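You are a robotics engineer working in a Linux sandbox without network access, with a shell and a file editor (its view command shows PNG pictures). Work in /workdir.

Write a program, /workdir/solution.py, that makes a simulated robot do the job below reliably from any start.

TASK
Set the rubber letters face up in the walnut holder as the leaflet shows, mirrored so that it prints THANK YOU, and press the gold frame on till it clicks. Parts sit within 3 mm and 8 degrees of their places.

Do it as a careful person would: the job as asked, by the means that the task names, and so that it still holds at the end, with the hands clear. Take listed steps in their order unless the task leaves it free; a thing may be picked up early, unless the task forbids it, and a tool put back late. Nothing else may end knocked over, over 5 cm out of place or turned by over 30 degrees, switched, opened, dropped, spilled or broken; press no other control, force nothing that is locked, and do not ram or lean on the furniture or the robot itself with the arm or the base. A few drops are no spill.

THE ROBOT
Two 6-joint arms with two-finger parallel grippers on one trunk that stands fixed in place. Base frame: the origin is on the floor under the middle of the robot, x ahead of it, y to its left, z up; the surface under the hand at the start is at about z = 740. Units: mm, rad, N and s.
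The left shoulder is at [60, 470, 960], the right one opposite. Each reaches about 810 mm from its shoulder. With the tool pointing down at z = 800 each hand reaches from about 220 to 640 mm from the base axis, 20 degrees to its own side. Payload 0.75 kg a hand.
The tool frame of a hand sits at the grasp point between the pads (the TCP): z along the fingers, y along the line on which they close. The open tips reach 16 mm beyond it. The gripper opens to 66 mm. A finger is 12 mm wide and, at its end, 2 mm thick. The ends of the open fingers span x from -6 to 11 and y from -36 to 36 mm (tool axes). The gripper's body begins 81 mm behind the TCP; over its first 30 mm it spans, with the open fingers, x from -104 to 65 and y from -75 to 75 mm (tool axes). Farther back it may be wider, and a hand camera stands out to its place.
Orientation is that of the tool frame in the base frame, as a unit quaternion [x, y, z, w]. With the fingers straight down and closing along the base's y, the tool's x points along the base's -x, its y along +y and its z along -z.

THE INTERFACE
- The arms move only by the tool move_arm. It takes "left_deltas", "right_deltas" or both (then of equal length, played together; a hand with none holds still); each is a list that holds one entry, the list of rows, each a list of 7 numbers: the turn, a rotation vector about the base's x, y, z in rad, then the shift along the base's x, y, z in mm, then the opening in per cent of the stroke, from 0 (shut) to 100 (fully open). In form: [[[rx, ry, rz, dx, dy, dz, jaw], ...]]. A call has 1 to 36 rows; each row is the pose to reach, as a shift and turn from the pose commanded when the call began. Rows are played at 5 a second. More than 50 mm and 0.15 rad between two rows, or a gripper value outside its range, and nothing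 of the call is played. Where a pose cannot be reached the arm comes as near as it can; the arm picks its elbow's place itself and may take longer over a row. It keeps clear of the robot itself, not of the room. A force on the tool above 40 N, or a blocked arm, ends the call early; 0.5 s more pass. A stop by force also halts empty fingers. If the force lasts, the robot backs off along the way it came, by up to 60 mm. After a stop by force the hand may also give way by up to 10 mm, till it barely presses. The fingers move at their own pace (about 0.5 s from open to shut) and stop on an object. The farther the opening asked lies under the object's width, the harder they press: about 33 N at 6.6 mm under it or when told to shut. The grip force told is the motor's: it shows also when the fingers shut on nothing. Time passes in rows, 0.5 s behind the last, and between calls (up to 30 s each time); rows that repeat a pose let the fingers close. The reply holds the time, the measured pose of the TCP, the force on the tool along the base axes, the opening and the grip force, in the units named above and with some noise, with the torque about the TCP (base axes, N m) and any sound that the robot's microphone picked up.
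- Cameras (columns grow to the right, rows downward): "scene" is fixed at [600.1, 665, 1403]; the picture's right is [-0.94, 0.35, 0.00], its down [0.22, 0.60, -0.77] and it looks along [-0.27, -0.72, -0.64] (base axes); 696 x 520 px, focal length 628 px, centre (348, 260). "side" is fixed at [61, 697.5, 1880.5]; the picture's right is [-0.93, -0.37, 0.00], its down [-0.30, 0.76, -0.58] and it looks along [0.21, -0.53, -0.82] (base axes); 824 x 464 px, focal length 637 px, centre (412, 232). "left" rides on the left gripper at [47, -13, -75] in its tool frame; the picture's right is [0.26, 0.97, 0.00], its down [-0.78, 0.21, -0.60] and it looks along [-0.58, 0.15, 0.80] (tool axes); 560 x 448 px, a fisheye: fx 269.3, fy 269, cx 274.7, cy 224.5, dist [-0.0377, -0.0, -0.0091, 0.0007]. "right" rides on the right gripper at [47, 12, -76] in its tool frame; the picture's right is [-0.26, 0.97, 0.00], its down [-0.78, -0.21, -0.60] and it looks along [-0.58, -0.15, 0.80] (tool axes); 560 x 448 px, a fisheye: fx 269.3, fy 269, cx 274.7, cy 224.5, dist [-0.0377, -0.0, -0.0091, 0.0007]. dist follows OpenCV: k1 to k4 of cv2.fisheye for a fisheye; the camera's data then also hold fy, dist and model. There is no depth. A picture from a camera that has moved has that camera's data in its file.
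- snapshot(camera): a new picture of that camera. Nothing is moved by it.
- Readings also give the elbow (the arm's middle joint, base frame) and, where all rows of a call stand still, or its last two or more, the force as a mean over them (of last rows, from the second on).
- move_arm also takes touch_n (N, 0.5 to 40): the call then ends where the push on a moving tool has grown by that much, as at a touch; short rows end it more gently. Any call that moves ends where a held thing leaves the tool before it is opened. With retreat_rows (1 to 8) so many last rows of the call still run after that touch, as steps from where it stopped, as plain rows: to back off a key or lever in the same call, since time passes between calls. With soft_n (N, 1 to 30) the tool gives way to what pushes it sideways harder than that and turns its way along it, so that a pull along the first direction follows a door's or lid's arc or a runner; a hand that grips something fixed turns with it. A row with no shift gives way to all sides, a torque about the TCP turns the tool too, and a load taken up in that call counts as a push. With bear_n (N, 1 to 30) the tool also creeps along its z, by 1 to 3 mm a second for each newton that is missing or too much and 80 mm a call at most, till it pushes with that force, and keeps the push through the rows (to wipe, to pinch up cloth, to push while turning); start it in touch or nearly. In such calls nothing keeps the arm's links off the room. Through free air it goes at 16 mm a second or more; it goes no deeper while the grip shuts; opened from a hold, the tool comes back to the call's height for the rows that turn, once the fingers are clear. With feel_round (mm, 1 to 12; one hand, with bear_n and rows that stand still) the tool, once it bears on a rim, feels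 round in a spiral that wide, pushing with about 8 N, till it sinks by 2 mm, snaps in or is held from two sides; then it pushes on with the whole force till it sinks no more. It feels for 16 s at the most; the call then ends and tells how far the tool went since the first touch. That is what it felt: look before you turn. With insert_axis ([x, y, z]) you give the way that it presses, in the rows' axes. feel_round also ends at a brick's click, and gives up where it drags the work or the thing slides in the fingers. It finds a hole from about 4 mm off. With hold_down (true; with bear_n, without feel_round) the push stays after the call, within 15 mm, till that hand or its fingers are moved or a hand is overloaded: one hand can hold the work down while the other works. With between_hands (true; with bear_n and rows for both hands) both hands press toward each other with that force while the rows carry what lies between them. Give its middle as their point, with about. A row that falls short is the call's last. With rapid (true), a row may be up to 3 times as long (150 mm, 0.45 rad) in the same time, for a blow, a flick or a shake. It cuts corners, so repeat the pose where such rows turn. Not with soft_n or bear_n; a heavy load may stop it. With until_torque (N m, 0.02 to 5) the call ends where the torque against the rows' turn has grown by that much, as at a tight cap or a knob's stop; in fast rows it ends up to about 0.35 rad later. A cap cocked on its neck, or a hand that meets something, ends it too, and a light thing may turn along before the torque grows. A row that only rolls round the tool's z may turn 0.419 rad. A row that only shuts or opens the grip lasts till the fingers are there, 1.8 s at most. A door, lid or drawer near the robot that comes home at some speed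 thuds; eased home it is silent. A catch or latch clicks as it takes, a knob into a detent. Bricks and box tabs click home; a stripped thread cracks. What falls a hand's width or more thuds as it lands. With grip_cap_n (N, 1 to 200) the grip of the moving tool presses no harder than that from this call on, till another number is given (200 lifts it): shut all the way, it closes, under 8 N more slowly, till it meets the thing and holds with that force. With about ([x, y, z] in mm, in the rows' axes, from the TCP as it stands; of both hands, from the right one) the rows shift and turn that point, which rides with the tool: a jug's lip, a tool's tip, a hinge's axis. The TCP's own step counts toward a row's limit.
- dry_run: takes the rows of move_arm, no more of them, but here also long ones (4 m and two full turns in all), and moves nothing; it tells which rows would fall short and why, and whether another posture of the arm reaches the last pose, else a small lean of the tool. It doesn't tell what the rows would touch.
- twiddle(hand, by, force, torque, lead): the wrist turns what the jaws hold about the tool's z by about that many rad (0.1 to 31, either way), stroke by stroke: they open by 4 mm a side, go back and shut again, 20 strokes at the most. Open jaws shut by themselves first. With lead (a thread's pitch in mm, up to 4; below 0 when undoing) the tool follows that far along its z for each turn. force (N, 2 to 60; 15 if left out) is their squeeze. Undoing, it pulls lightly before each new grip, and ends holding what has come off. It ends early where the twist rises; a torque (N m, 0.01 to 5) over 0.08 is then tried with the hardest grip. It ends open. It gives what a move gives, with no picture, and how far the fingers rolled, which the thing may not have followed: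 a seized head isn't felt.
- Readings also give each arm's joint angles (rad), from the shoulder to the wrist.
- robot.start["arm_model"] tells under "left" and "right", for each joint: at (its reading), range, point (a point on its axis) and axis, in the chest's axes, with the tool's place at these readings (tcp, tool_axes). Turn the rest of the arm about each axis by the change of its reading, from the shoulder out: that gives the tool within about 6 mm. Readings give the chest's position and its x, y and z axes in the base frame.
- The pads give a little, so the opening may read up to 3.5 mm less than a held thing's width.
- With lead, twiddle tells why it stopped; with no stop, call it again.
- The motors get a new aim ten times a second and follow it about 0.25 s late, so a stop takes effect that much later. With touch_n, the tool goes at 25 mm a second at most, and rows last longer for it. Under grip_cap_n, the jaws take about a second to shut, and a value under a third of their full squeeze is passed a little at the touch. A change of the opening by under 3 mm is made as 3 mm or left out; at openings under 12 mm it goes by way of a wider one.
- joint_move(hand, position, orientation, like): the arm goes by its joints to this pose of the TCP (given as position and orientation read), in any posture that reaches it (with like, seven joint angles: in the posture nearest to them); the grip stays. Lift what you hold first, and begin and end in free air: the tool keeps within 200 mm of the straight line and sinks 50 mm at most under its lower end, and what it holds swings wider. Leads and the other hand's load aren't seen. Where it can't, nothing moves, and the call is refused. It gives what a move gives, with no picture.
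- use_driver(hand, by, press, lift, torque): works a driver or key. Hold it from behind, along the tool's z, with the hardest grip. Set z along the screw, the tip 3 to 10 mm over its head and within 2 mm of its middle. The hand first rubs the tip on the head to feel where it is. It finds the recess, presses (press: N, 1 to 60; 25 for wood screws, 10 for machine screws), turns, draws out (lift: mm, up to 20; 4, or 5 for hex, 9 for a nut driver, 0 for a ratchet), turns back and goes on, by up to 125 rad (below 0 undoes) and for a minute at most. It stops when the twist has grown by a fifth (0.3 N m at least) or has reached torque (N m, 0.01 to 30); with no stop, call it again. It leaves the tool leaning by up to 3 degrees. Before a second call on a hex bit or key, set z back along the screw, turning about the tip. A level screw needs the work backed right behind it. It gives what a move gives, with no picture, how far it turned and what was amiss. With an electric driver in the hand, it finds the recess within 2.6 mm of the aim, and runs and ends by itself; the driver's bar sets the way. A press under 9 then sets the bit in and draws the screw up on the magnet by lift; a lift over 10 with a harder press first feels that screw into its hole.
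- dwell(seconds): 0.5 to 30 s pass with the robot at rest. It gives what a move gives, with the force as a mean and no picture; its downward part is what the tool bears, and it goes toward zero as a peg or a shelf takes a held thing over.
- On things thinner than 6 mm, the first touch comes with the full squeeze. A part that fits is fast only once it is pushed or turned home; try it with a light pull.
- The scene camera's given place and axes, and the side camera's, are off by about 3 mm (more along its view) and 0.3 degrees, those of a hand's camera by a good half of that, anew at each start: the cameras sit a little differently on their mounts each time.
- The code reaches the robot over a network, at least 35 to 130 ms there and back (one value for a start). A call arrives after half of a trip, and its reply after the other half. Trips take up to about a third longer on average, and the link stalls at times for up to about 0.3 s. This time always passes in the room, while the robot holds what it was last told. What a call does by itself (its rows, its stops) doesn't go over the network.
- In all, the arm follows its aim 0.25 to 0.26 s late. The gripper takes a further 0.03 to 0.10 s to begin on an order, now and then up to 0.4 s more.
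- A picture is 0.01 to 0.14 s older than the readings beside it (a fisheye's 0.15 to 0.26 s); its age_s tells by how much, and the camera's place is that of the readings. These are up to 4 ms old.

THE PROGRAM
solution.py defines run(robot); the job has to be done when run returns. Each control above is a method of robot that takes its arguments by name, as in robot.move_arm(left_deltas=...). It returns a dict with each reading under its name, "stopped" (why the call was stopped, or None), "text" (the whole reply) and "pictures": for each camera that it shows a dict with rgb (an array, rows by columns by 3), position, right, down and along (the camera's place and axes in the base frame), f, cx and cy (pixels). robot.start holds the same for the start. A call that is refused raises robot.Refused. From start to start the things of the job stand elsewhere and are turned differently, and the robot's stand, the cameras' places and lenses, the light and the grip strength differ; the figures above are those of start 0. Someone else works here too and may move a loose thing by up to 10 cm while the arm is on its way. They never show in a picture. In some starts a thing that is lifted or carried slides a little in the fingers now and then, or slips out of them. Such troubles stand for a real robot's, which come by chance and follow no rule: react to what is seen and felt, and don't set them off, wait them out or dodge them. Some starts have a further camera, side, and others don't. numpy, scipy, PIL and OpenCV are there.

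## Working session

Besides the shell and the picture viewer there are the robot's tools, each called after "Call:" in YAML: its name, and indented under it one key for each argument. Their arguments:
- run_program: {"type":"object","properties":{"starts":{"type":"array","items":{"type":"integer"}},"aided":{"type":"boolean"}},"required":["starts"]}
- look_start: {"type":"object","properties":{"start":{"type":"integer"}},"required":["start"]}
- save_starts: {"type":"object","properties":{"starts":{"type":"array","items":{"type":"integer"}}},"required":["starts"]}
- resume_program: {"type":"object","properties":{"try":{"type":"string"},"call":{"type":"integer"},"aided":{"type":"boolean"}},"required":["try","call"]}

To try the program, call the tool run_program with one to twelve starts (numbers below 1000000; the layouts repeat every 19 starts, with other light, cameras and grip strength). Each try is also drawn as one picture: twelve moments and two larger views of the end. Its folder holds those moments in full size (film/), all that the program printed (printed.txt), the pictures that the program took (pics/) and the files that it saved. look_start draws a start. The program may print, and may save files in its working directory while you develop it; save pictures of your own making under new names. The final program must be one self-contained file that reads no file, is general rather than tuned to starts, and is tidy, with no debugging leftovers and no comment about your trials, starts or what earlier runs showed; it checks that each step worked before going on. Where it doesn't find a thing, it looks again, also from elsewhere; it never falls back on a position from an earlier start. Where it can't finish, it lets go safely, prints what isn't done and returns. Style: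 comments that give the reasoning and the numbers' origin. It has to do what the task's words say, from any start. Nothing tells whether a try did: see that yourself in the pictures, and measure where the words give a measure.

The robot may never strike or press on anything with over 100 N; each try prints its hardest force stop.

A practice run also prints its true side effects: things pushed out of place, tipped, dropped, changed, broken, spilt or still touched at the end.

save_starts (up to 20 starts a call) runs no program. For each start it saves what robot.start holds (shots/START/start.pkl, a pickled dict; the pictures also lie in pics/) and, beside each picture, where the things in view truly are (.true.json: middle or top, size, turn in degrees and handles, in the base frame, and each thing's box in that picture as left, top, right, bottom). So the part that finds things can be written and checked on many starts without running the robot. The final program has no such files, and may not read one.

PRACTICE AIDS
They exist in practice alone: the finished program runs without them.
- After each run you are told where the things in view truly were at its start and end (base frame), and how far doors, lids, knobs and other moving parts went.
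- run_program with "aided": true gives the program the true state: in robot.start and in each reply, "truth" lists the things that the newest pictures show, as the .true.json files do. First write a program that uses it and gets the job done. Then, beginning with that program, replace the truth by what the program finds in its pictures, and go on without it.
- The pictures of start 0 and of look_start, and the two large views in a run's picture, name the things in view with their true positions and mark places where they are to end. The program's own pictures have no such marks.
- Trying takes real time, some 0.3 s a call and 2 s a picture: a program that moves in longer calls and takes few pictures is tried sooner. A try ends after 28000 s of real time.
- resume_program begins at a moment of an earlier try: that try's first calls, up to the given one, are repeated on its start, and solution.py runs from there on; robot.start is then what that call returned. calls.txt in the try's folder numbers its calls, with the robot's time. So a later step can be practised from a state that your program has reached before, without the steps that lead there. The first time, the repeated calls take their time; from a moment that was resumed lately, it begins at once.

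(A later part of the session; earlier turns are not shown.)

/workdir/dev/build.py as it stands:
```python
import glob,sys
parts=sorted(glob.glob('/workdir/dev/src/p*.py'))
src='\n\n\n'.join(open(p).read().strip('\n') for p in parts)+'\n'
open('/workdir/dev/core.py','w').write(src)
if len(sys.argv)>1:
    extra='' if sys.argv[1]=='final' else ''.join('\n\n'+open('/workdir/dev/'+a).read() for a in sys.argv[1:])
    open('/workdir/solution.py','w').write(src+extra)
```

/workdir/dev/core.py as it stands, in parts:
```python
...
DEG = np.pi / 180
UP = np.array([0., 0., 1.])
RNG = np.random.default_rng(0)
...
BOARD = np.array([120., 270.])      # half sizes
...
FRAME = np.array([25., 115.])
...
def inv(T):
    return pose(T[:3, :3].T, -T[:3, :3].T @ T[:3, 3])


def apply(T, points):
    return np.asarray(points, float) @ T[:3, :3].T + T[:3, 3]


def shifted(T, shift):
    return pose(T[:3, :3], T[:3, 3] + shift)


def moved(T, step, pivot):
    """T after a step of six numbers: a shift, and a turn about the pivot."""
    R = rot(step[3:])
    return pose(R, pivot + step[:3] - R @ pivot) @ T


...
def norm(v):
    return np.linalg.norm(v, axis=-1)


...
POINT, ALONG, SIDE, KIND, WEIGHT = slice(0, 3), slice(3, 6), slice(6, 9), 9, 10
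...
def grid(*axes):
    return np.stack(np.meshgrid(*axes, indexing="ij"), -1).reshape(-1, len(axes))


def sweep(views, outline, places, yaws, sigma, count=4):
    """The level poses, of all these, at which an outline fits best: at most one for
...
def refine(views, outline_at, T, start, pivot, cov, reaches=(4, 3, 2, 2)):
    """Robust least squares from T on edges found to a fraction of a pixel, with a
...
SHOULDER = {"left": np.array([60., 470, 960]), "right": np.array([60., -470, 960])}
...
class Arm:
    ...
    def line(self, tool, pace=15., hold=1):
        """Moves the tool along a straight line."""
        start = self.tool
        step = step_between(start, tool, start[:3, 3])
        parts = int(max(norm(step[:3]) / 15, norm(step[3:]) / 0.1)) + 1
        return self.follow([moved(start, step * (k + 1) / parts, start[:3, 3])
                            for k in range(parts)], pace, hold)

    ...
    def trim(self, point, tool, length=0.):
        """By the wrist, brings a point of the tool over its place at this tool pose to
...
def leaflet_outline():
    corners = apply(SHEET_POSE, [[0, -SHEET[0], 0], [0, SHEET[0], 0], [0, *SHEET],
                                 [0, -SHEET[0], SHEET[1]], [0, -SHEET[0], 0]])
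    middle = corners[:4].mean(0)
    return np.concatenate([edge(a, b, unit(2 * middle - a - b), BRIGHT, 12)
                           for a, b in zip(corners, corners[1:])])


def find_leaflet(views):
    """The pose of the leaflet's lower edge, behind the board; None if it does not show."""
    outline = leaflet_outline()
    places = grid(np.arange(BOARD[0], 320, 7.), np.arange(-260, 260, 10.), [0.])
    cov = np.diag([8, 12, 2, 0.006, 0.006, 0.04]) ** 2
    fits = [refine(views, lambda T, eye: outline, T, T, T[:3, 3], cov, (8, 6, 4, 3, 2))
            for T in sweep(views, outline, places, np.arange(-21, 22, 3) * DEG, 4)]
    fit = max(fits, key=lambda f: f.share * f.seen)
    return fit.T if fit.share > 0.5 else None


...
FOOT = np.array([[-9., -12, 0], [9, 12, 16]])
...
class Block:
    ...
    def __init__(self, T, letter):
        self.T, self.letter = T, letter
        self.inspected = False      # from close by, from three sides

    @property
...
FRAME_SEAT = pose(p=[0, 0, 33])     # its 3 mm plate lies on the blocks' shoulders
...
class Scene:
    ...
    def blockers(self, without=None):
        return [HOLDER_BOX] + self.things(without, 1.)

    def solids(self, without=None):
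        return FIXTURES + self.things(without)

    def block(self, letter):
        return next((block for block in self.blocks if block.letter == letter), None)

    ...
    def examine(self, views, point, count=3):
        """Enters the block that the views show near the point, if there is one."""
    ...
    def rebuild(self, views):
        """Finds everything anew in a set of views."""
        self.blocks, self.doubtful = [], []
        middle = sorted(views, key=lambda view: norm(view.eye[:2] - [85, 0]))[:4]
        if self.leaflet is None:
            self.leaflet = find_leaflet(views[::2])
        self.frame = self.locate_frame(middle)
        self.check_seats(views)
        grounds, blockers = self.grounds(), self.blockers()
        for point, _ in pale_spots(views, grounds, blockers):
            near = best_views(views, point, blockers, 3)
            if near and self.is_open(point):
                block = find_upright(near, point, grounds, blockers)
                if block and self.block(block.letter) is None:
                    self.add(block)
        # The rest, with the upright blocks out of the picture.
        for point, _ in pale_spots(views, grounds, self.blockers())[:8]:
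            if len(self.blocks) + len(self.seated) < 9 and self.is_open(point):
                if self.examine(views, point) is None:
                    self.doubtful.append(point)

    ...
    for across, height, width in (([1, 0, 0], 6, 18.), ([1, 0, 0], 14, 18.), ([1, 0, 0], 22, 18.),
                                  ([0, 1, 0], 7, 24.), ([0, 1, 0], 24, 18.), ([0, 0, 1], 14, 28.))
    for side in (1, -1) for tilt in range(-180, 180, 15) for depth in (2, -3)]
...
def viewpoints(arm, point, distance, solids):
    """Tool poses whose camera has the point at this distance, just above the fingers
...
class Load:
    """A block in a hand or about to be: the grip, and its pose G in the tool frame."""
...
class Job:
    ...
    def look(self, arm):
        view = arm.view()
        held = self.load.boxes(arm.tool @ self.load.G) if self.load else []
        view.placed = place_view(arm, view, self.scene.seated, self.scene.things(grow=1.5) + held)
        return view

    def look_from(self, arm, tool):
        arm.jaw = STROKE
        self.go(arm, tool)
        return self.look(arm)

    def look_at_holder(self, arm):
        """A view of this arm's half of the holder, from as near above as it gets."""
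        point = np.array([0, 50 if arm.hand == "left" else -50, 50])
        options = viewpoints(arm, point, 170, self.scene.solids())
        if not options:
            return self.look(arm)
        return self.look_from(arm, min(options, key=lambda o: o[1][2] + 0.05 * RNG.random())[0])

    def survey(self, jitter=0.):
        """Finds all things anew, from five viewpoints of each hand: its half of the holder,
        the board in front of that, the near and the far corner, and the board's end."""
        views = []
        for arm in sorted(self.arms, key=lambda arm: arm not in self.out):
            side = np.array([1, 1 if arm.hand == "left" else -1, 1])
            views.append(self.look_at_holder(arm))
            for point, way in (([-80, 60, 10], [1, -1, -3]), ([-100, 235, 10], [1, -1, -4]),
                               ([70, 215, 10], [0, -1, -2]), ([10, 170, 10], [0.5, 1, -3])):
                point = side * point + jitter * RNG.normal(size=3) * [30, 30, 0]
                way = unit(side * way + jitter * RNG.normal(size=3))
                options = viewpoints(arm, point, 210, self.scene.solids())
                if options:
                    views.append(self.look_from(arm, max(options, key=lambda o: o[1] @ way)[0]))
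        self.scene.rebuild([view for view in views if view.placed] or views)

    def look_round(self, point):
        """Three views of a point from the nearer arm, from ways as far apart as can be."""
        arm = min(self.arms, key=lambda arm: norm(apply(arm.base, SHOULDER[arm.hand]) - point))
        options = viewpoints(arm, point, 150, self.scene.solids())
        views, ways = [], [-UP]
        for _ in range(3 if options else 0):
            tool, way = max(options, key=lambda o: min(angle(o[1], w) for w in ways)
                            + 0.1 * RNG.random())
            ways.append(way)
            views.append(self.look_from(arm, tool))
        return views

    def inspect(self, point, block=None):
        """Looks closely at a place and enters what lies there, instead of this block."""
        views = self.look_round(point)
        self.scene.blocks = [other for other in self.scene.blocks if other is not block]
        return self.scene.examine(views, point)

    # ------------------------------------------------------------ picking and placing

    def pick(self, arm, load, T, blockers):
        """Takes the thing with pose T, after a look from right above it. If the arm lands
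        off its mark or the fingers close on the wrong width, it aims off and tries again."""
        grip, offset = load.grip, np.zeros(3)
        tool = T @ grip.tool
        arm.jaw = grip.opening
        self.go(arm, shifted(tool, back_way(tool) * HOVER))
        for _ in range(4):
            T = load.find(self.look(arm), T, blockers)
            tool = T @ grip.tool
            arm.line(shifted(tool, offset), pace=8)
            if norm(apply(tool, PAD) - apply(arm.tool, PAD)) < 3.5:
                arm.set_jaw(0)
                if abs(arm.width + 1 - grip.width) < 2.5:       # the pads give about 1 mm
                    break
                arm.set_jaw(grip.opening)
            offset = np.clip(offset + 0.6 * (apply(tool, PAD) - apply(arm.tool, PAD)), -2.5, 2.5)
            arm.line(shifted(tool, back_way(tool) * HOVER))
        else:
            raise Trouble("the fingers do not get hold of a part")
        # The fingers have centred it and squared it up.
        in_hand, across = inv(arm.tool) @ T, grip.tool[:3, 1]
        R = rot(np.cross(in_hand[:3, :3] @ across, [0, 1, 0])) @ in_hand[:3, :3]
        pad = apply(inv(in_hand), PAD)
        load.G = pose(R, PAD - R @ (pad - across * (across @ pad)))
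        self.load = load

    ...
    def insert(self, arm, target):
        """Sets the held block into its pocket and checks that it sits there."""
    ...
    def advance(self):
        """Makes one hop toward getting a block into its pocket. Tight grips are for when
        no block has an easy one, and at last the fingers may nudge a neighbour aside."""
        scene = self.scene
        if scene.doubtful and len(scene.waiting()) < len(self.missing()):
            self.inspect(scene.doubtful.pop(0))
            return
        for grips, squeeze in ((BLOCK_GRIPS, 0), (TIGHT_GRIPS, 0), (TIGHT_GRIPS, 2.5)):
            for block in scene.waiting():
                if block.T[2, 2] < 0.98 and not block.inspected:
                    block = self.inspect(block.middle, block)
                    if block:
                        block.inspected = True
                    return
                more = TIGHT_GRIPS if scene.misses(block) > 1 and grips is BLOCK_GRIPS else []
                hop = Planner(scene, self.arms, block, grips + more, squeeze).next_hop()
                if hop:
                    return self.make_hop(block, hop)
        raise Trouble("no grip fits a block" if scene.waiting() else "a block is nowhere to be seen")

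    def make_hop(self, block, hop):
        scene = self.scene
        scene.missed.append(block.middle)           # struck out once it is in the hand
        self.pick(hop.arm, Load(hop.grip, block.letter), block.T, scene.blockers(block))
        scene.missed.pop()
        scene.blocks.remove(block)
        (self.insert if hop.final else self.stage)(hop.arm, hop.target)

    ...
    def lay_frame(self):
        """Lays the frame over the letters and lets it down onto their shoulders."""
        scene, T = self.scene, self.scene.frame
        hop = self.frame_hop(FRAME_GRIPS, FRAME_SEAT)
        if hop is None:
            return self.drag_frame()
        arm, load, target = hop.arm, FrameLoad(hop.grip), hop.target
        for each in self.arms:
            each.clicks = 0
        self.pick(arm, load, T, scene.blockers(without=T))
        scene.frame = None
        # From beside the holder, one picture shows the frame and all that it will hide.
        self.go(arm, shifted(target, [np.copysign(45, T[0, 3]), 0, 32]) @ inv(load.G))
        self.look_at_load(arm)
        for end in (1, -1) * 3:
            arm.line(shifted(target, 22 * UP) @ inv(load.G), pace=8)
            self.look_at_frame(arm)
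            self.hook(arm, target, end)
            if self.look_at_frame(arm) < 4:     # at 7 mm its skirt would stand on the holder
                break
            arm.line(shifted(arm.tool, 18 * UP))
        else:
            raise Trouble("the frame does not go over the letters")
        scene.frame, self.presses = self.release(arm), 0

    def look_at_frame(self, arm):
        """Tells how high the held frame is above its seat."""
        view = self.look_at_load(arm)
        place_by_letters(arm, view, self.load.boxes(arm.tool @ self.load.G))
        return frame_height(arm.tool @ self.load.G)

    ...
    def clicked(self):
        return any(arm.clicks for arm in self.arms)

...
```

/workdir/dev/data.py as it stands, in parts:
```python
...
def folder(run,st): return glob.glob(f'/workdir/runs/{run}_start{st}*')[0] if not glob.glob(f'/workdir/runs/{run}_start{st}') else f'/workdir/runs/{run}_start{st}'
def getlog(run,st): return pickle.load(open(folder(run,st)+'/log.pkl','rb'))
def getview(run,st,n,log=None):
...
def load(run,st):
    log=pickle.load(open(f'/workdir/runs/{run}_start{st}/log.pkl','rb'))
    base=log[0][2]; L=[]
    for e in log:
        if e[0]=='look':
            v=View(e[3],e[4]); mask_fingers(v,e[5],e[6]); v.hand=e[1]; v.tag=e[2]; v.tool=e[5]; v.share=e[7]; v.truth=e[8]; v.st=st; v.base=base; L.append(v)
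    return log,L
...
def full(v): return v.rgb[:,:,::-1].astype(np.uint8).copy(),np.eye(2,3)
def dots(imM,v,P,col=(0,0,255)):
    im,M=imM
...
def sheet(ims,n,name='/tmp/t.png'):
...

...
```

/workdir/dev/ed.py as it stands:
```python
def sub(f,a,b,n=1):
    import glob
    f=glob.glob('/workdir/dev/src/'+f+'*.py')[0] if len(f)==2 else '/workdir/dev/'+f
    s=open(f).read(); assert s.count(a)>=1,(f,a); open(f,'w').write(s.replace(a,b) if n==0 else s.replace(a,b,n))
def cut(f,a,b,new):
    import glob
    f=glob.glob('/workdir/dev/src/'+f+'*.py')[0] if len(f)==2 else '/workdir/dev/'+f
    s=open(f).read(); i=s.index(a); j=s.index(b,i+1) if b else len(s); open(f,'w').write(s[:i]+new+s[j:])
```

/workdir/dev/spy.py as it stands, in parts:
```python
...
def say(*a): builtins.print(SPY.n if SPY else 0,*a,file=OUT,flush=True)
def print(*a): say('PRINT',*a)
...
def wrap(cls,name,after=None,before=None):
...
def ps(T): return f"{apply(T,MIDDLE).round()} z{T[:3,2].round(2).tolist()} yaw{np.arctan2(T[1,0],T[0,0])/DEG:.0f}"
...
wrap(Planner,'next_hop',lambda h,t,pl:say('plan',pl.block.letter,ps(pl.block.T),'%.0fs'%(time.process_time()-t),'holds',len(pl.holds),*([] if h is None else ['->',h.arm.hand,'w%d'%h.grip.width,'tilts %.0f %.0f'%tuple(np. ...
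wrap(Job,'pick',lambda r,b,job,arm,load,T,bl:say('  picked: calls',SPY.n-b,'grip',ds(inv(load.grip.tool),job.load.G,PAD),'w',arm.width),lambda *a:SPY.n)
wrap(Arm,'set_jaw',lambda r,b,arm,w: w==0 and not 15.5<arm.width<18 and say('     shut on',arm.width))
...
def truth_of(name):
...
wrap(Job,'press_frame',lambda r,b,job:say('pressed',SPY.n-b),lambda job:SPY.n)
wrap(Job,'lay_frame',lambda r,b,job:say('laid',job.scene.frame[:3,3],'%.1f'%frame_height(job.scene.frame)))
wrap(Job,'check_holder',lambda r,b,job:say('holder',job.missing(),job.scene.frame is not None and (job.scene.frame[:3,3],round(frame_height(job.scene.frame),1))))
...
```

View /tmp/t.png

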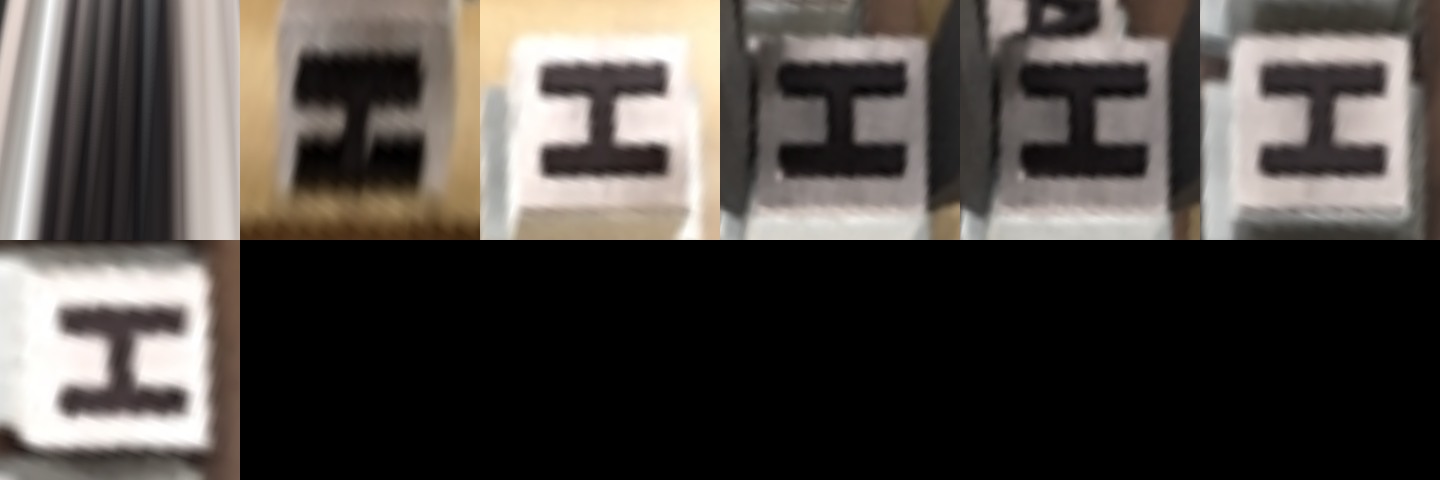

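```bash
cd /workdir/dev && cat > /tmp/e.py <<'E'
import sys; sys.path.insert(0,'/workdir/dev')
from ed import *
cut('pa','    def look_at_holder(self, arm):','    def survey','''    def look_down(self, arm, point, distance):
        """A view of a point from as near above as the arm gets."""
        options = viewpoints(arm, point, distance, self.scene.solids())
        if not options:
            return self.look(arm)
        return self.look_from(arm, min(options, key=lambda o: o[1][2] + 0.05 * RNG.random())[0])

    def look_at_holder(self, arm):
        return self.look_down(arm, np.array([0, 50 if arm.hand == "left" else -50, 50]), 170)

''')
cut('pa','    def look_round(self, point):','        options = viewpoints(arm, point, 150','''    def look_round(self, arm, point):
        """Three views of a point, from ways as far apart as can be."""
''')
cut('pa','''        """Looks closely at a place and enters''','        self.scene.blocks = [other','''        """Looks closely at a place and enters what lies there, instead of this block.
        Which way up an H stands shows only from above."""
        arm = min(self.arms, key=lambda arm: norm(apply(arm.base, SHOULDER[arm.hand]) - point))
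        if block and block.letter == "H" and block.upright:
            views = [self.look_down(arm, point, 140)]
        else:
            views = self.look_round(arm, point)
''')
sub('pa','if block.T[2, 2] < 0.98 and not block.inspected:','if not block.inspected and (block.letter == "H" or not block.upright):')
sub('p7','''        self.inspected = False      # from close by, from three sides
''','''        self.upright = T[2, 2] > 0.98
        self.inspected = False      # from close by
''')
E
python3 /tmp/e.py; python3 build.py spy.py; awk '$1>=100 && $1<=360' ../runs/017_start0/out.txt | grep -E "plan|lying|scene|PRINT|NOT" | cut -c1-175; echo; awk '$1>=300 && $1<=375' ../runs/017_start29/out.txt | grep -E "plan|lying|scene|PRINT|NOT|shut" | cut -c1-175
```

```text
117 plan leaf [-113.  270.   25.] z[0.0, -0.0, 1.0] yaw89 0s holds 59 -> left w18 tilts 8 8 cost 0.4 SEAT
126 PRINT Looking again: a block is not where it was.
151      lying [136, 130, 145] [131. 173.  11.] 1.04 None [142. 175.   9.] z[1.0, 0.09, 0.0] yaw-61
151      lying [147, 151, 142] [-142. -268.   11.] 0.96 None [-151. -273.   10.] z[-0.93, -0.36, 0.01] yaw172
151      lying [134, 139, 136] [-127.  293.   11.] 1.03 None [-131.  292.   12.] z[-0.09, 1.0, -0.02] yaw-175
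151 scene 21s views 10 seated [1, 3, 4] frame [85.6  0.7 10.5] leaflet False doubt [] | Y U O None:[142. 175.   9.] z[1.0, 0.09, 0.0] yaw-61 None:[-151. -273.   10.] z[-0.93, 
151 plan Y [-59.  48.  25.] z[0.01, 0.01, 1.0] yaw-127 0s holds 53 -> left w18 tilts 1 0 cost 0.2 SEAT
170 plan O [ -40. -214.   25.] z[-0.0, 0.01, 1.0] yaw-94 0s holds 52 -> right w18 tilts 40 40 cost 3.6 SEAT
191 plan U [ 73. 180.  25.] z[0.0, 0.0, 1.0] yaw97 0s holds 52 -> left w18 tilts 0 0 cost 0.1 SEAT
227      lying [222, 227, 224] [-151.5 -272.9   10.3] 1.15 None [-153. -273.    9.] z[-0.94, -0.34, 0.01] yaw-117
236      lying [236, 233, 230] [-131.1  291.7   12.2] 1.20 None [-131.  292.   13.] z[-0.09, 1.0, 0.01] yaw5
236 plan None [-153. -273.    9.] z[-0.94, -0.34, 0.01] yaw-117 1s holds 12 -> right w24 tilts 10 9 cost 1.9 [-92. -40.  19.] z[-0.87, 0.5, 0.0] yaw150
254      lying [254, 250, 252] [-91.5 -40.4  19.7] 1.49 None [-92. -39.  19.] z[-0.87, 0.5, -0.04] yaw-24
254 plan None [-131.  292.   13.] z[-0.09, 1.0, 0.01] yaw5 0s holds 13 -> left w18 tilts 26 54 cost 5.1 [-92.  20.  26.] z[0.14, 0.08, 0.99] yaw-60
266      lying [266] [-93.5  19.8  26.5] 1.28 None [-93.  20.  24.] z[-0.01, 0.0, 1.0] yaw-60
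273      lying [268, 273, 270] [-93.5  19.8  26.5] 1.40 leaf [-92.  19.  24.] z[0.01, -0.0, 1.0] yaw-60
273 plan leaf [-92.  19.  24.] z[0.01, -0.0, 1.0] yaw-60 0s holds 49 -> left w18 tilts 0 0 cost 0.0 SEAT
298      lying [296, 294, 298] [-92.2 -39.3  19.4] 1.36 None [-91. -39.  19.] z[-0.87, 0.5, 0.02] yaw178
298 plan None [-91. -39.  19.] z[-0.87, 0.5, 0.02] yaw178 0s holds 26 -> right w18 tilts 41 39 cost 3.0 [-92. -40.  25.] z[-0.08, 0.14, 0.99] yaw120
309 plan A [-91. -44.  24.] z[0.0, -0.0, 1.0] yaw122 0s holds 63 -> right w18 tilts 8 8 cost 0.1 SEAT
327 PRINT Looking again: a block is nowhere to be seen.
351      lying [349, 351, 345] [131. 170.  11.] 0.99 None [142. 175.   9.] z[0.99, 0.1, 0.01] yaw15
351 scene 9s views 10 seated [1, 2, 3, 4, 5, 6, 7, 8] frame [86.   0.5 10.3] leaflet [180.8  72.8] doubt [] | None:[142. 175.   9.] z[0.99, 0.1, 0.01] yaw15
357      lying [353, 357, 355] [142.  175.3   9. ] 1.16 None [142. 175.   9.] z[0.99, 0.1, 0.01] yaw48
357 plan None [142. 175.   9.] z[0.99, 0.1, 0.01] yaw48 1s holds 8 -> left w24 tilts 1 0 cost 1.7 [-92. -40.  19.] z[-0.87, 0.5, 0.0] yaw150

306 plan None [  73. -290.    8.] z[-0.59, -0.81, -0.0] yaw-30 0s holds 0
306 plan None [  73. -290.    8.] z[-0.59, -0.81, -0.0] yaw-30 2s holds 25 -> right w18 tilts 0 0 cost 1.8 [-92.  20.  19.] z[-0.87, -0.5, 0.0] yaw-150
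312      shut on 21.8
318      shut on 21.8
324      shut on 21.8
330      shut on 21.8
332 PRINT Looking again: the fingers do not get hold of a part.
356      lying [340, 345, 336] [  80. -292.   11.] 1.24 None [  78. -289.    9.] z[-0.55, -0.83, 0.01] yaw-87
356 scene 8s views 10 seated [0, 2, 3, 4, 5, 6, 7, 8] frame [85.7 -0.2 10.7] leaflet [173.8   8.8] doubt [] | None:[  78. -289.    9.] z[-0.55, -0.83, 0.01] yaw-87
364      lying [359, 364, 362] [  78.  -289.     8.9] 1.24 None [  78. -290.    8.] z[-0.53, -0.85, -0.0] yaw-14
364 plan None [  78. -290.    8.] z[-0.53, -0.85, -0.0] yaw-14 0s holds 0
364 plan None [  78. -290.    8.] z[-0.53, -0.85, -0.0] yaw-14 2s holds 21 -> right w18 tilts 1 0 cost 1.8 [-92.   0.  19.] z[-0.87, 0.5, 0.0] yaw150
370      shut on 21.8
```

```bash
cd /workdir/dev && cat > u11.py <<'E'
from data import *
def fl(views):
    outline = leaflet_outline()
    places = grid(np.arange(BOARD[0], 320, 7.), np.arange(-260, 260, 10.), [0.])
    cov = np.diag([8, 12, 2, 0.006, 0.006, 0.04]) ** 2
    fits = [refine(views, lambda T, eye: outline, T, T, T[:3, 3], cov, (8, 6, 4, 3, 2)) for T in sweep(views, outline, places, np.arange(-21, 22, 3) * DEG, 4)]
    f=max(fits, key=lambda f: f.share * f.seen); return f
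for st in (0,33,6,10,16,12,2,9):
    log=getlog('017',st); vs=[getview('017',st,e[1],log) for e in [e for e in log if e[0]=='look'][2:12]]
    print(st,*[' | %.2f %.0f %s %.0f'%(f.share,f.seen,f.T[:2,3].round(),np.arctan2(f.T[1,0],f.T[0,0])/DEG) for f in map(fl,(vs[::2],vs[1::2],vs))])
    if st==0:
        f=fl(vs); sheet([cv2.resize(dots(full(v),v,apply(f.T,leaflet_outline()[:,POINT]))[0],None,fx=.55,fy=.55) for v in vs],5)
E
python3 u11.py
```

```text
0  | 0.44 91 [181.  73.] 2  | 0.21 119 [125. -23.] -0  | 0.20 232 [125. -71.] -0
33  | 0.71 98 [181.  -3.] 1  | 0.23 116 [124.  25.] -0  | 0.66 185 [181.  -3.] 1
6  | 0.78 87 [169. -58.] -2  | 0.25 108 [123. -43.] 1  | 0.76 165 [169. -57.] -2
10  | 0.72 80 [174.   9.] 3  | 0.70 82 [174.  10.] 3  | 0.70 161 [175.  10.] 3
16  | 0.76 125 [150.  78.] -2  | 0.79 112 [151.  79.] -2  | 0.71 238 [151.  79.] -2
12  | 0.75 115 [144. -75.] 2  | 0.61 109 [144. -74.] 1  | 0.65 222 [144. -75.] 2
2  | 0.63 131 [153.  29.] -3  | 0.69 111 [153.  30.] -3  | 0.63 242 [153.  30.] -3
9  | 0.77 94 [171. -87.] 6  | 0.80 85 [171. -86.] 6  | 0.75 177 [171. -86.] 6
```

View /tmp/t.png

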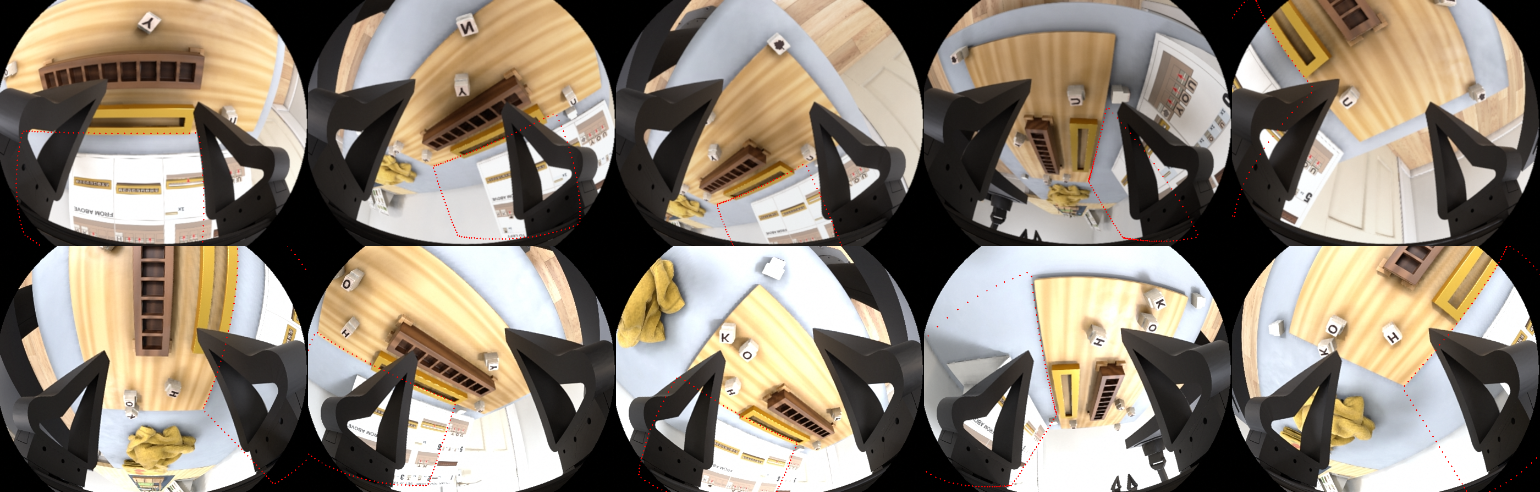

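```bash
cd /workdir/dev && cat > /tmp/e.py <<'E'
import sys; sys.path.insert(0,'/workdir/dev')
from ed import *
sub('p5','''    """The pose of the leaflet's lower edge, behind the board; None if it does not show."""''',
'''    """The pose of the leaflet's lower edge; None if it does not show. The search begins
    15 mm behind the board, whose own edge looks much the same."""''')
sub('p5','np.arange(BOARD[0], 320, 7.)','np.arange(BOARD[0] + 15, 320, 7.)')
sub('p5','return fit.T if fit.share > 0.5 else None','return fit.T if fit.share > 0.38 else None')
sub('p8','find_leaflet(views[::2])','find_leaflet(views)')
sub('p9','([0, 1, 0], 24, 18.)','([0, 1, 0], 26, 18.)')
sub('pa','''        return self.scene.examine(views, point)
''','''        block = self.scene.examine(views, point)
        if block:
            block.inspected = len(views) == 1 or not (block.letter == "H" and block.upright)
        return block
''')
sub('pa','''                    block = self.inspect(block.middle, block)
                    if block:
                        block.inspected = True
                    return
''','''                    self.inspect(block.middle, block)
                    return
''')
sub('pa','def pick(self, arm, load, T, blockers):','def pick(self, arm, load, T, blockers, widths):')
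sub('pa','''                if abs(arm.width + 1 - grip.width) < 2.5:       # the pads give about 1 mm''','''                if min(abs(arm.width + 1 - w) for w in widths) < 2.5:   # the pads give 1 mm''')
sub('pa','''        scene.missed.append(block.middle)           # struck out once it is in the hand
        self.pick(hop.arm, Load(hop.grip, block.letter), block.T, scene.blockers(block))''','''        # Just to move it, it does no harm if the fingers catch the foot instead of the head.
        widths = [hop.grip.width] + ([] if hop.final else [2 * FOOT[1, 1]])
        scene.missed.append(block.middle)           # struck out once it is in the hand
        self.pick(hop.arm, Load(hop.grip, block.letter), block.T, scene.blockers(block), widths)''')
sub('pa','self.pick(arm, load, T, scene.blockers(without=T))','self.pick(arm, load, T, scene.blockers(without=T), [hop.grip.width])')
sub('spy.py','lambda r,b,job,arm,load,T,bl:','lambda r,b,job,arm,load,T,bl,w:')
sub('spy.py',"wrap(Job,'lay_frame',","wrap(Job,'drag_frame',lambda r,b,job:say('dragged',*truth_of('frame')))\nwrap(Job,'lay_frame',")
E
python3 /tmp/e.py; python3 build.py spy.py; cat > u11.py <<'E'
from data import *
for st in (0,33,6,10,16,12,2,9,4,13):
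    log=getlog('017',st); vs=[getview('017',st,e[1],log) for e in [e for e in log if e[0]=='look'][2:12]]
    T=find_leaflet(vs); print(st,T is not None and T[:2,3].round(),end=' ')
E
python3 u11.py; echo; grep -E "holder|PRINT" ../runs/016_start13/out.txt | head -3 | cut -c1-120; sed -n '236,243p' ../runs/016_start13/calls.txt | cut -c1-100
```

```text
0 [181.  74.] 33 [181.  -3.] 6 [169. -57.] 10 [175.  10.] 16 [151.  79.] 12 [144. -75.] 2 [153.  30.] 9 [171. -86.] 4 [146. -66.] 13 [155.  46.] 
240 holder [4] (array([ 54.8, -56.9,  10. ]), inf)
240 PRINT Looking again: K is nowhere to be seen.
263 PRINT Looking again: no grip fits the frame.
236 433.2 s move_arm
237 433.2 s snapshot
238 438.4 s move_arm
239 442.7 s move_arm
240 442.8 s snapshot
241 446.8 s move_arm
242 447.7 s move_arm
243 454.0 s move_arm
```

Call:
resume_program:
  try: "016_start13"
  call: 240
  aided: true

```text
start 13: the program ran to its end; ended at 646 s after 107 calls; force stops 0; side effects: none; picture: runs/018_start13/film.png
truly, at the start (base frame, mm): letter t block middle [267.0, 127.0, 752.0], turned -93.0 degrees; letter h block middle [351.0, -144.0, 764.0], turned -54.0 degrees; letter a block middle [533.0, -234.0, 764.0], turned -153.0 degrees; letter n block middle [512.0, 173.0, 764.0], turned -52.0 degrees; letter k block middle [445.0, -248.0, 764.0], turned -3.0 degrees; maple leaf block middle [441.0, 186.0, 764.0], turned 122.0 degrees; letter y block middle [338.0, 68.0, 764.0], turned -155.0 degrees; letter o block middle [422.0, -159.0, 764.0], turned 45.0 degrees; letter u block middle [439.0, 249.0, 764.0], turned 116.0 degrees; gold retaining frame middle [505.0, -15.0, 757.0], turned -90.0 degrees; walnut stamp holder middle [420.0, -15.0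, 765.0], turned -90.0 degrees; letter stamp board middle [420.0, -15.0, 749.0], turned -90.0 degrees; leaflet middle [671.0, 26.0, 873.0], turned -93.0 degrees; leaf-stamped t-shirt middle [448.0, -456.0, 770.0], its own corners (two of the hem, then the upper outer ends) [[467.0, -408.0, 742.0], [462.0, -473.0, 741.0], [465.0, -540.0, 741.0], [409.0, -394.0, 741.0]], the middle of its top edge [437.0, -509.0, 767.0], 21% lying open
truly, at the end (base frame, mm): letter t block middle [420.0, -107.0, 782.0], turned -90.0 degrees; letter h block middle [419.0, -84.0, 782.0], turned -90.0 degrees; letter a block middle [419.0, -61.0, 782.0], turned -90.0 degrees; letter n block middle [419.0, -38.0, 782.0], turned -90.0 degrees; letter k block middle [419.0, -16.0, 782.0], turned -90.0 degrees; maple leaf block middle [419.0, 8.0, 782.0], turned -90.0 degrees; letter y block middle [419.0, 31.0, 782.0], turned -90.0 degrees; letter o block middle [419.0, 54.0, 782.0], turned -90.0 degrees; letter u block middle [420.0, 77.0, 782.0], turned -90.0 degrees; gold retaining frame middle [420.0, -15.0, 780.0], turned -90.0 degrees; leaf-stamped t-shirt middle [448.0, -456.0, 770.0], its own corners (two of the hem, then the upper outer ends) [[467.0, -408.0, 742.0], [462.0, -473.0, 741.0], [465.0, -540.0, 741.0], [409.0, -394.0, 741.0]], the middle of its top edge [437.0, -509.0, 767.0], 21% lying open
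```

```bash
cd /workdir/dev && cut -c1-150 ../runs/018_start13/out.txt | grep -v "look " ; for s in 10 2 4 6 9 32 33; do grep "frame h" ../runs/017_start$s/out.txt | head -2 | cut -c1-140; done
```

```text
30 scene 15s views 10 seated [0, 1, 2, 3, 4, 5, 6, 7, 8] frame [ 56.  -55.7  10.1] leaflet [155.5  46.3] doubt [] | 
42 holder [] (array([ 75.9, -55.3,   9.7]), inf)
42 dragged [ 76. -55.  17.] 0 [750.0, 764.0]
42 laid [ 75.9 -55.3   9.7] inf
48      shut on 49.4
48   picked: calls 6 grip [-0.3  0.  -1.8] [ 0.  -0.1  0. ] w 49.4
50   load [-0.6 -0.1 -0. ] [0.  0.2 0. ]
52   load [-0.1 -0.4  0.5] [-0.1 -0.2 -0.1]
52   frame h 21.2 [ 0.2  0.5 61.2] [-0.  -0.   0.2] true [ 0. -1. 62.] 0 [794.0, 809.0]
62   load [-0.5 -0.3  0.6] [-0.2 -2.6  0.1]
62   frame h 6.1 [ 0.5  2.1 43. ] [1.5 0.  0.1] true [ 0.  0. 44.] 2 [773.0, 795.0]
65   load [ 0.3  0.3 -0.3] [0.1 0.1 0.1]
65   frame h 20.3 [-0.1 -0.9 59.5] [-0.4  0.1 -0.3] true [ 0. -3. 60.] 0 [792.0, 807.0]
75   load [ 0. -0. -0.] [ 0.1 -1.2 -0. ]
75   frame h 10.2 [ 0.9  1.7 44.8] [ 2.7 -0.1 -0. ] true [ 1.  0. 45.] 3 [772.0, 798.0]
78   load [0.3 0.  0.1] [ 0.1 -0.4 -0.1]
78   frame h 18.3 [-0.2 -1.1 58. ] [0.1 0.3 0.1] true [ 0. -2. 59.] 0 [791.0, 807.0]
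88   load [ 0.1 -0.   0.3] [-0.  -0.5  0.1]
88   frame h 2.3 [ 0.6  1.8 41.2] [-0.5 -0.2 -0. ] true [ 1.  1. 42.] 1 [774.0, 791.0]
90 laid [ 0.7  1.7 34.2] 2.3
98    SOUND heard: snap
98   push 18 [-0.3  0.1 56. ] [-10.3, -12.0, 7.1]
99 pressed 9
104 holder [] (array([ 0. ,  0.6, 34.4]), np.float64(2.5))
107 PRINT The stamp is set and closed.
107 END cpu 29
317   frame h 20.4 [-1.4 -0.2 59.9] [-0.2  0.2  0.1] true [-3.  1. 61.] 0 [794.0, 809.0]
327   frame h 11.0 [ 0.7  2.2 44.6] [-2.9 -1.1 -0.1] true [ 0.  3. 45.] 3 [771.0, 799.0]
268   frame h 22.4 [ 0.6  0.1 61.3] [ 0.5 -0.1 -0.1] true [ 0.  1. 62.] 1 [793.0, 811.0]
278   frame h 6.1 [ 0.5  0.1 42.7] [-1.6 -0.4 -0.3] true [ 0.  1. 44.] 2 [773.0, 794.0]
281   frame h 20.0 [ 0.8 -0.5 59.7] [ 0.1  0.1 -0.4] true [ 1.  0. 61.] 0 [793.0, 809.0]
291   frame h 6.1 [ 0.6  0.4 42.6] [-1.7 -0.5 -0.1] true [ 1.  1. 44.] 2 [773.0, 794.0]
275   frame h 19.8 [-0.4 -0.7 59.4] [0.1 0.3 0.4] true [-1.  1. 61.] 2 [792.0, 809.0]
285   frame h 11.5 [ 0.7 -1.2 45.8] [-2.8  0.1 -0.1] true [ 0.  0. 45.] 3 [772.0, 799.0]
254   frame h 19.8 [-1.1 -0.7 59.8] [-0.   0.  -0.2] true [-2.  1. 61.] 0 [793.0, 809.0]
264   frame h 8.8 [ 0.3 -0.7 44.1] [ 2.2 -0.7 -0.3] true [ 0.  0. 45.] 3 [773.0, 797.0]
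255   frame h 21.1 [-0.5  0.3 60.5] [ 0.3 -0.1  0.1] true [ 0.  2. 61.] 0 [794.0, 809.0]
265   frame h 9.3 [ 0.2  2.  44. ] [-2.5 -0.6  0.1] true [ 1.  5. 45.] 3 [771.0, 799.0]
313   frame h 19.2 [-0.1 -0.4 59. ] [ 0.1  0.  -0.1] true [-1.  0. 60.] 0 [792.0, 807.0]
323   frame h 10.3 [ 0.2  1.3 44.7] [-2.7 -0.4 -0.1] true [ 0.  2. 45.] 3 [772.0, 799.0]
```

```bash
cd /workdir/dev && cat > u12.py <<'E'
from data import *
import re
for run,st in [('017',s) for s in (10,2,6,9,32,33,12,0)]+[('018',13)]:
    log=getlog(run,st); P=[e for e in log if e[0]=='play']; L=[e for e in log if e[0]=='look']
    H=[(int(m[1]),float(m[2])) for m in (re.match(r'(\d+)   frame h ([\d.inf]+)',l) for l in open(folder(run,st)+'/out.txt')) if m]
    for k in range(0,len(H),2):
        a,b=H[k][0],H[k+1][0]; end=1 if k%4==0 else -1
        G=[e for e in L if e[1]>a][0][8]; ps=[e for e in P if a<e[1]<=b]
        T0=ps[0][7]@G; s=np.sign(T0[1,1])
        f=lambda e:(lambda T:'%.1f,%.1f,%.0f|%.0f'%(apply(T,[0,s*end*115,0])[0],end*apply(T,[0,s*end*115,0])[1]-115,apply(T,[0,s*end*115,0])[2]-33,apply(T,[0,-s*end*115,0])[2]-33))(e[7]@G)
        print(st,ps[0][2][0],end,'h%.0f'%H[k+1][1],'  '.join(f(e) for e in (ps[0],*ps[-6:])))
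E
python3 u12.py
```

```text
10 r 1 h11 -0.6,0.4,10|22  0.2,3.8,11|21  -0.0,4.8,3|13  0.0,-1.3,-4|12  0.0,-1.5,-4|12  0.5,-1.1,-4|11  1.5,2.0,4|5
10 r -1 h1 -0.7,2.2,13|25  0.1,3.2,14|25  0.2,4.2,-0|11  0.0,0.4,-1|15  0.1,0.4,-1|15  0.0,0.1,-3|16  0.5,0.4,-4|4
2 r 1 h6 -0.4,0.9,11|23  0.8,2.3,11|23  -0.1,1.6,-0|13  -0.1,-0.4,-2|13  -0.2,-1.1,-3|14  -0.2,-1.1,-3|14  0.6,0.3,1|5
2 r -1 h0 -0.6,2.1,14|27  -0.3,2.6,14|26  -0.6,3.0,2|14  0.0,-0.4,-2|15  0.1,-0.5,-2|15  0.2,-0.3,-3|15  0.5,-0.7,-3|4
6 l 1 h12 0.8,1.7,13|24  0.5,3.1,13|24  0.9,3.9,0|11  0.5,-0.9,-1|15  -0.1,0.4,-2|13  -0.1,0.3,-2|13  1.0,-2.0,0|6
6 l -1 h3 -0.8,1.3,10|23  0.5,1.8,10|24  0.2,1.9,1|15  -0.2,0.9,-0|15  -0.4,0.8,-1|15  -0.4,0.8,-1|15  0.6,1.7,-1|3
9 r 1 h9 0.5,0.9,12|24  -1.8,1.8,11|24  -1.2,3.4,5|17  -1.3,-0.3,1|17  -1.2,-1.9,0|17  -0.2,-1.8,0|17  1.1,-1.0,1|5
9 r -1 h1 -1.0,1.6,11|23  -0.7,2.4,12|24  -0.6,2.6,2|14  -0.3,1.1,-1|13  -0.0,0.6,-1|14  0.1,0.4,-1|14  0.1,0.2,-1|4
32 r 1 h9 -0.8,0.6,10|23  -0.2,1.7,10|23  -0.5,1.7,-1|13  -0.5,0.2,-2|13  -0.3,-0.6,-4|13  -0.4,-0.8,-4|13  0.1,2.2,4|7
32 r -1 h1 0.1,1.7,13|25  0.1,2.1,13|26  0.1,2.8,-0|11  -0.1,1.4,-2|13  -0.0,1.3,-2|13  -0.0,1.2,-2|13  0.1,1.5,-2|2
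33 r 1 h10 -0.8,1.3,12|23  0.3,2.7,11|22  -0.4,2.0,-2|11  -0.7,0.9,-3|12  -0.7,-1.4,-4|12  -0.7,-1.9,-5|13  -0.1,1.3,3|6
33 r -1 h1 0.3,1.8,12|23  0.6,2.8,12|23  0.2,3.3,0|11  -0.0,0.7,-3|12  0.1,0.6,-3|12  0.4,0.4,-3|12  1.2,0.3,-1|2
12 r 1 h1 0.5,1.0,11|24  0.8,1.5,10|24  -0.1,1.2,-1|14  0.1,-0.6,-2|14  -0.1,-0.6,-2|14  -0.0,-0.8,-3|14  0.7,-0.2,-2|3
0 l 1 h2 0.7,1.7,13|23  0.8,2.1,12|24  2.9,3.1,4|17  -0.4,0.5,-1|15  -0.5,-0.6,-2|15  -0.4,-0.6,-2|15  1.2,0.6,-3|3
13 r 1 h6 -0.1,0.6,10|23  -1.1,0.8,9|23  -0.9,0.6,1|16  -1.2,0.1,0|16  -0.9,-0.0,-1|16  -0.9,-0.0,-1|16  -0.1,1.2,1|5
13 r -1 h10 0.8,2.0,14|26  0.2,3.2,15|27  -0.3,4.1,1|12  -0.3,1.0,-2|13  -0.2,0.7,-2|13  -0.2,0.6,-2|13  0.8,-2.0,2|7
13 r 1 h2 -0.1,1.3,9|22  -0.6,1.7,7|21  -0.1,0.9,1|15  -0.5,0.7,-0|16  -0.5,0.7,-0|16  -0.5,0.6,-1|16  0.1,1.8,-1|3
```

```bash
cd /workdir/dev && cat > x5.py <<'E'
def hook2(self, arm, target, end, kind):
    corner, outward = FRAME_SEAT[:3, 3] + [0, end * FRAME[1], 0], np.array([0, end, 0])
    pitch = np.array([-end * 3 * DEG, 0, 0])
    point = apply(self.load.G @ inv(target), corner)
    above = moved(target, np.r_[2 * outward + 13 * UP, pitch], corner) @ inv(self.load.G)
    arm.line(above, pace=4)
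    arm.trim(point, above, 2 * FRAME[1])
    arm.line(shifted(arm.tool, (corner[2] + 4 - apply(arm.tool, point)[2]) * UP), pace=2)
    arm.trim(point, shifted(above, -3.5 * outward), 2 * FRAME[1])
    if kind=='A': arm.line(moved(arm.tool, np.r_[-3 * UP - 2.5*outward, -pitch], apply(arm.tool, point)), pace=2)
    else:
        arm.line(shifted(arm.tool, (target @ inv(self.load.G) - arm.tool)[2, 3] * UP - 1.5*UP - outward), pace=2)
        if kind=='C': arm.trim(point, shifted(above, -4.5 * outward), 2 * FRAME[1])
def test(self, arm, target, end, old=Job.hook):
    for k in range(18):
        end=(1,-1)[k%2]; kind='ABC'[k%3]
        if k: arm.line(shifted(arm.tool, 18 * UP)); arm.line(shifted(target, 22 * UP) @ inv(self.load.G), pace=8); self.look_at_frame(arm)
        hook2(self,arm,target,end,kind); F=np.round(arm.reply[arm.hand+'_force'])
        h=self.look_at_frame(arm); say('TEST',kind,end,'%.1f'%h,truth_of('frame')[2],F)
        if self.clicked(): break
    raise SystemError
Job.hook=test
E
cat build.py; for s in 10 9 6 33; do grep -m1 "holder" ../runs/017_start$s/out.txt; done; cat spy.py x5.py > spyx.py; python3 build.py spyx.py
```

```text
import glob,sys
parts=sorted(glob.glob('/workdir/dev/src/p*.py'))
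src='\n\n\n'.join(open(p).read().strip('\n') for p in parts)+'\n'
open('/workdir/dev/core.py','w').write(src)
if len(sys.argv)>1:
    extra='' if sys.argv[1]=='final' else ''.join('\n\n'+open('/workdir/dev/'+a).read() for a in sys.argv[1:])
    open('/workdir/solution.py','w').write(src+extra)
307 holder [] (array([85.8,  0.7, 10.9]), inf)
244 holder [] (array([85. ,  0.3, 11.2]), inf)
264 holder [] (array([86. ,  0. ,  9.8]), inf)
303 holder [] (array([ 80. , -71.6,   9.7]), inf)
```

Call:
resume_program:
  try: "017_start10"
  call: 307
  aided: true

```text
start 10: the program ran to its end; ended at 634 s after 8 calls; force stops 0; side effects: none; picture: runs/019_start10/film.png
truly, at the start (base frame, mm): letter t block middle [318.0, 209.0, 764.0], turned -78.0 degrees; letter h block middle [493.0, -303.0, 749.0], turned -125.0 degrees; letter a block middle [405.0, -190.0, 764.0], turned -75.0 degrees; letter n block middle [371.0, 182.0, 764.0], turned -131.0 degrees; letter k block middle [348.0, -143.0, 764.0], turned 15.0 degrees; maple leaf block middle [435.0, 176.0, 764.0], turned 102.0 degrees; letter y block middle [373.0, 130.0, 764.0], turned 33.0 degrees; letter o block middle [303.0, -267.0, 764.0], turned 31.0 degrees; letter u block middle [277.0, 176.0, 749.0], turned -6.0 degrees; gold retaining frame middle [505.0, -15.0, 757.0], turned -90.0 degrees; walnut stamp holder middle [420.0, -15.0, 765.0], turned -90.0 degrees; letter stamp board middle [420.0, -15.0, 749.0], turned -90.0 degrees; leaflet middle [690.0, 0.0, 873.0], turned -87.0 degrees; leaf-stamped t-shirt middle [448.0, -456.0, 770.0], its own corners (two of the hem, then the upper outer ends) [[467.0, -408.0, 742.0], [462.0, -473.0, 741.0], [465.0, -540.0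, 741.0], [409.0, -394.0, 741.0]], the middle of its top edge [437.0, -509.0, 767.0], 21% lying open
truly, at the end (base frame, mm): letter t block middle [419.0, -107.0, 782.0], turned -90.0 degrees; letter h block middle [419.0, -84.0, 782.0], turned -90.0 degrees; letter a block middle [419.0, -62.0, 782.0], turned -90.0 degrees; letter n block middle [419.0, -38.0, 782.0], turned 90.0 degrees; letter k block middle [419.0, -15.0, 782.0], turned -90.0 degrees; maple leaf block middle [419.0, 8.0, 782.0], turned -90.0 degrees; letter y block middle [419.0, 31.0, 782.0], turned -90.0 degrees; letter o block middle [419.0, 54.0, 782.0], turned -90.0 degrees; letter u block middle [419.0, 77.0, 782.0], turned -90.0 degrees; gold retaining frame middle [505.0, -15.0, 757.0], turned -90.0 degrees; walnut stamp holder middle [419.0, -15.0, 765.0], turned -90.0 degrees; letter stamp board middle [420.0, -15.0, 749.0], turned -90.0 degrees; leaflet middle [690.0, 0.0, 873.0], turned -87.0 degrees; leaf-stamped t-shirt middle [448.0, -456.0, 770.0], its own corners (two of the hem, then the upper outer ends) [[467.0, -408.0, 742.0], [462.0, -473.0, 741.0], [465.0, -540.0, 741.0], [409.0, -394.0, 741.0]], the middle of its top edge [437.0, -509.0, 767.0], 21% lying open
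```

Call:
resume_program:
  try: "017_start6"
  call: 264
  aided: true

```text
start 6: the program ran to its end; ended at 851 s after 287 calls; force stops 0; side effects: ls frame is still touched; picture: runs/020_start6/film.png
truly, at the start (base frame, mm): letter t block middle [502.0, 301.0, 764.0], turned 166.0 degrees; letter h block middle [314.0, -188.0, 764.0], turned -113.0 degrees; letter a block middle [469.0, -134.0, 764.0], turned 158.0 degrees; letter n block middle [346.0, 8.0, 764.0], turned 74.0 degrees; letter k block middle [318.0, -281.0, 754.0], turned 180.0 degrees; maple leaf block middle [326.0, 298.0, 764.0], turned 61.0 degrees; letter y block middle [351.0, 81.0, 764.0], turned -18.0 degrees; letter o block middle [415.0, -232.0, 764.0], turned -136.0 degrees; letter u block middle [530.0, 257.0, 764.0], turned 7.0 degrees; gold retaining frame middle [505.0, 35.0, 757.0], turned -90.0 degrees; walnut stamp holder middle [420.0, 35.0, 765.0], turned -90.0 degrees; letter stamp board middle [420.0, 35.0, 749.0], turned -90.0 degrees; leaflet middle [685.0, -26.0, 873.0], turned -92.0 degrees; leaf-stamped t-shirt middle [448.0, -406.0, 770.0], its own corners (two of the hem, then the upper outer ends) [[467.0, -358.0, 742.0], [462.0, -423.0, 741.0], [465.0, -490.0, 741.0], [409.0, -344.0, 741.0]], the middle of its top edge [437.0, -459.0, 767.0], 21% lying open
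truly, at the end (base frame, mm): letter t block middle [420.0, -58.0, 782.0], turned -90.0 degrees; letter h block middle [419.0, -35.0, 782.0], turned -90.0 degrees; letter a block middle [419.0, -12.0, 782.0], turned -90.0 degrees; letter n block middle [420.0, 11.0, 782.0], turned -90.0 degrees; letter k block middle [420.0, 34.0, 782.0], turned -90.0 degrees; maple leaf block middle [420.0, 57.0, 782.0], turned -90.0 degrees; letter y block middle [420.0, 80.0, 782.0], turned -90.0 degrees; letter o block middle [420.0, 103.0, 782.0], turned 90.0 degrees; letter u block middle [420.0, 126.0, 782.0], turned -90.0 degrees; gold retaining frame middle [420.0, 34.0, 781.0], turned -90.0 degrees; walnut stamp holder middle [420.0, 34.0, 765.0], turned -90.0 degrees; letter stamp board middle [420.0, 35.0, 749.0], turned -90.0 degrees; leaflet middle [685.0, -26.0, 873.0], turned -92.0 degrees; leaf-stamped t-shirt middle [448.0, -406.0, 770.0], its own corners (two of the hem, then the upper outer ends) [[467.0, -358.0, 742.0], [462.0, -423.0, 741.0], [465.0, -490.0, 741.0], [409.0, -344.0, 741.0]], the middle of its top edge [437.0, -459.0, 767.0], 21% lying open; yellow swatch page middle [573.0, 175.0, 541.0], turned -90.0 degrees; swatch book board middle [665.0, -15.0, 533.0], turned -90.0 degrees
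EXC
```

```bash
cd /workdir/dev && cut -c1-200 ../runs/019_start10/out.txt | head -20; cat ../runs/019_start10/printed.txt | tail -3; cut -c1-100 ../runs/019_start10/calls.txt | tail -12; grep TEST ../runs/020_start6/out.txt
```

```text
8 PRINT Nothing is done: no camera shows the board.
8 END cpu 14
304 611.7 s snapshot
305 616.7 s move_arm
306 621.9 s move_arm
307 622.0 s snapshot
308 622.0 s snapshot
309 623.6 s snapshot
310 625.1 s snapshot
311 626.8 s snapshot
312 628.6 s snapshot
313 630.2 s snapshot
314 631.7 s snapshot
315 633.6 s snapshot
50 TEST A 1 1.6 [774.0, 789.0] [-9. 11.  7.]
63 TEST B -1 9.9 [772.0, 799.0] [-2.  2. 11.]
79 TEST C 1 3.3 [774.0, 790.0] [-8. 12.  5.]
90 TEST A -1 2.2 [774.0, 789.0] [ 11. -12.  -4.]
103 TEST B 1 4.0 [773.0, 791.0] [-6.  7.  5.]
119 TEST C -1 1.6 [774.0, 789.0] [ 2. -2.  5.]
132 TEST A 1 1.7 [774.0, 789.0] [-8.  9.  5.]
145 TEST B -1 1.9 [774.0, 789.0] [1. 0. 7.]
161 TEST C 1 2.6 [774.0, 789.0] [-8. 11.  6.]
174 TEST A -1 3.1 [774.0, 791.0] [ 10. -10.  -5.]
187 TEST B 1 2.8 [774.0, 789.0] [-9. 11.  7.]
203 TEST C -1 2.3 [774.0, 789.0] [ 4. -3.  8.]
216 TEST A 1 2.0 [774.0, 789.0] [-11.  14.   5.]
229 TEST B -1 5.1 [773.0, 794.0] [ 2. -0. 11.]
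245 TEST C 1 2.6 [774.0, 789.0] [-8. 12.  4.]
258 TEST A -1 1.9 [774.0, 791.0] [ 11. -11.  -3.]
271 TEST B 1 3.8 [774.0, 790.0] [-5.  6.  6.]
287 TEST C -1 2.1 [774.0, 789.0] [0. 1. 7.]
```

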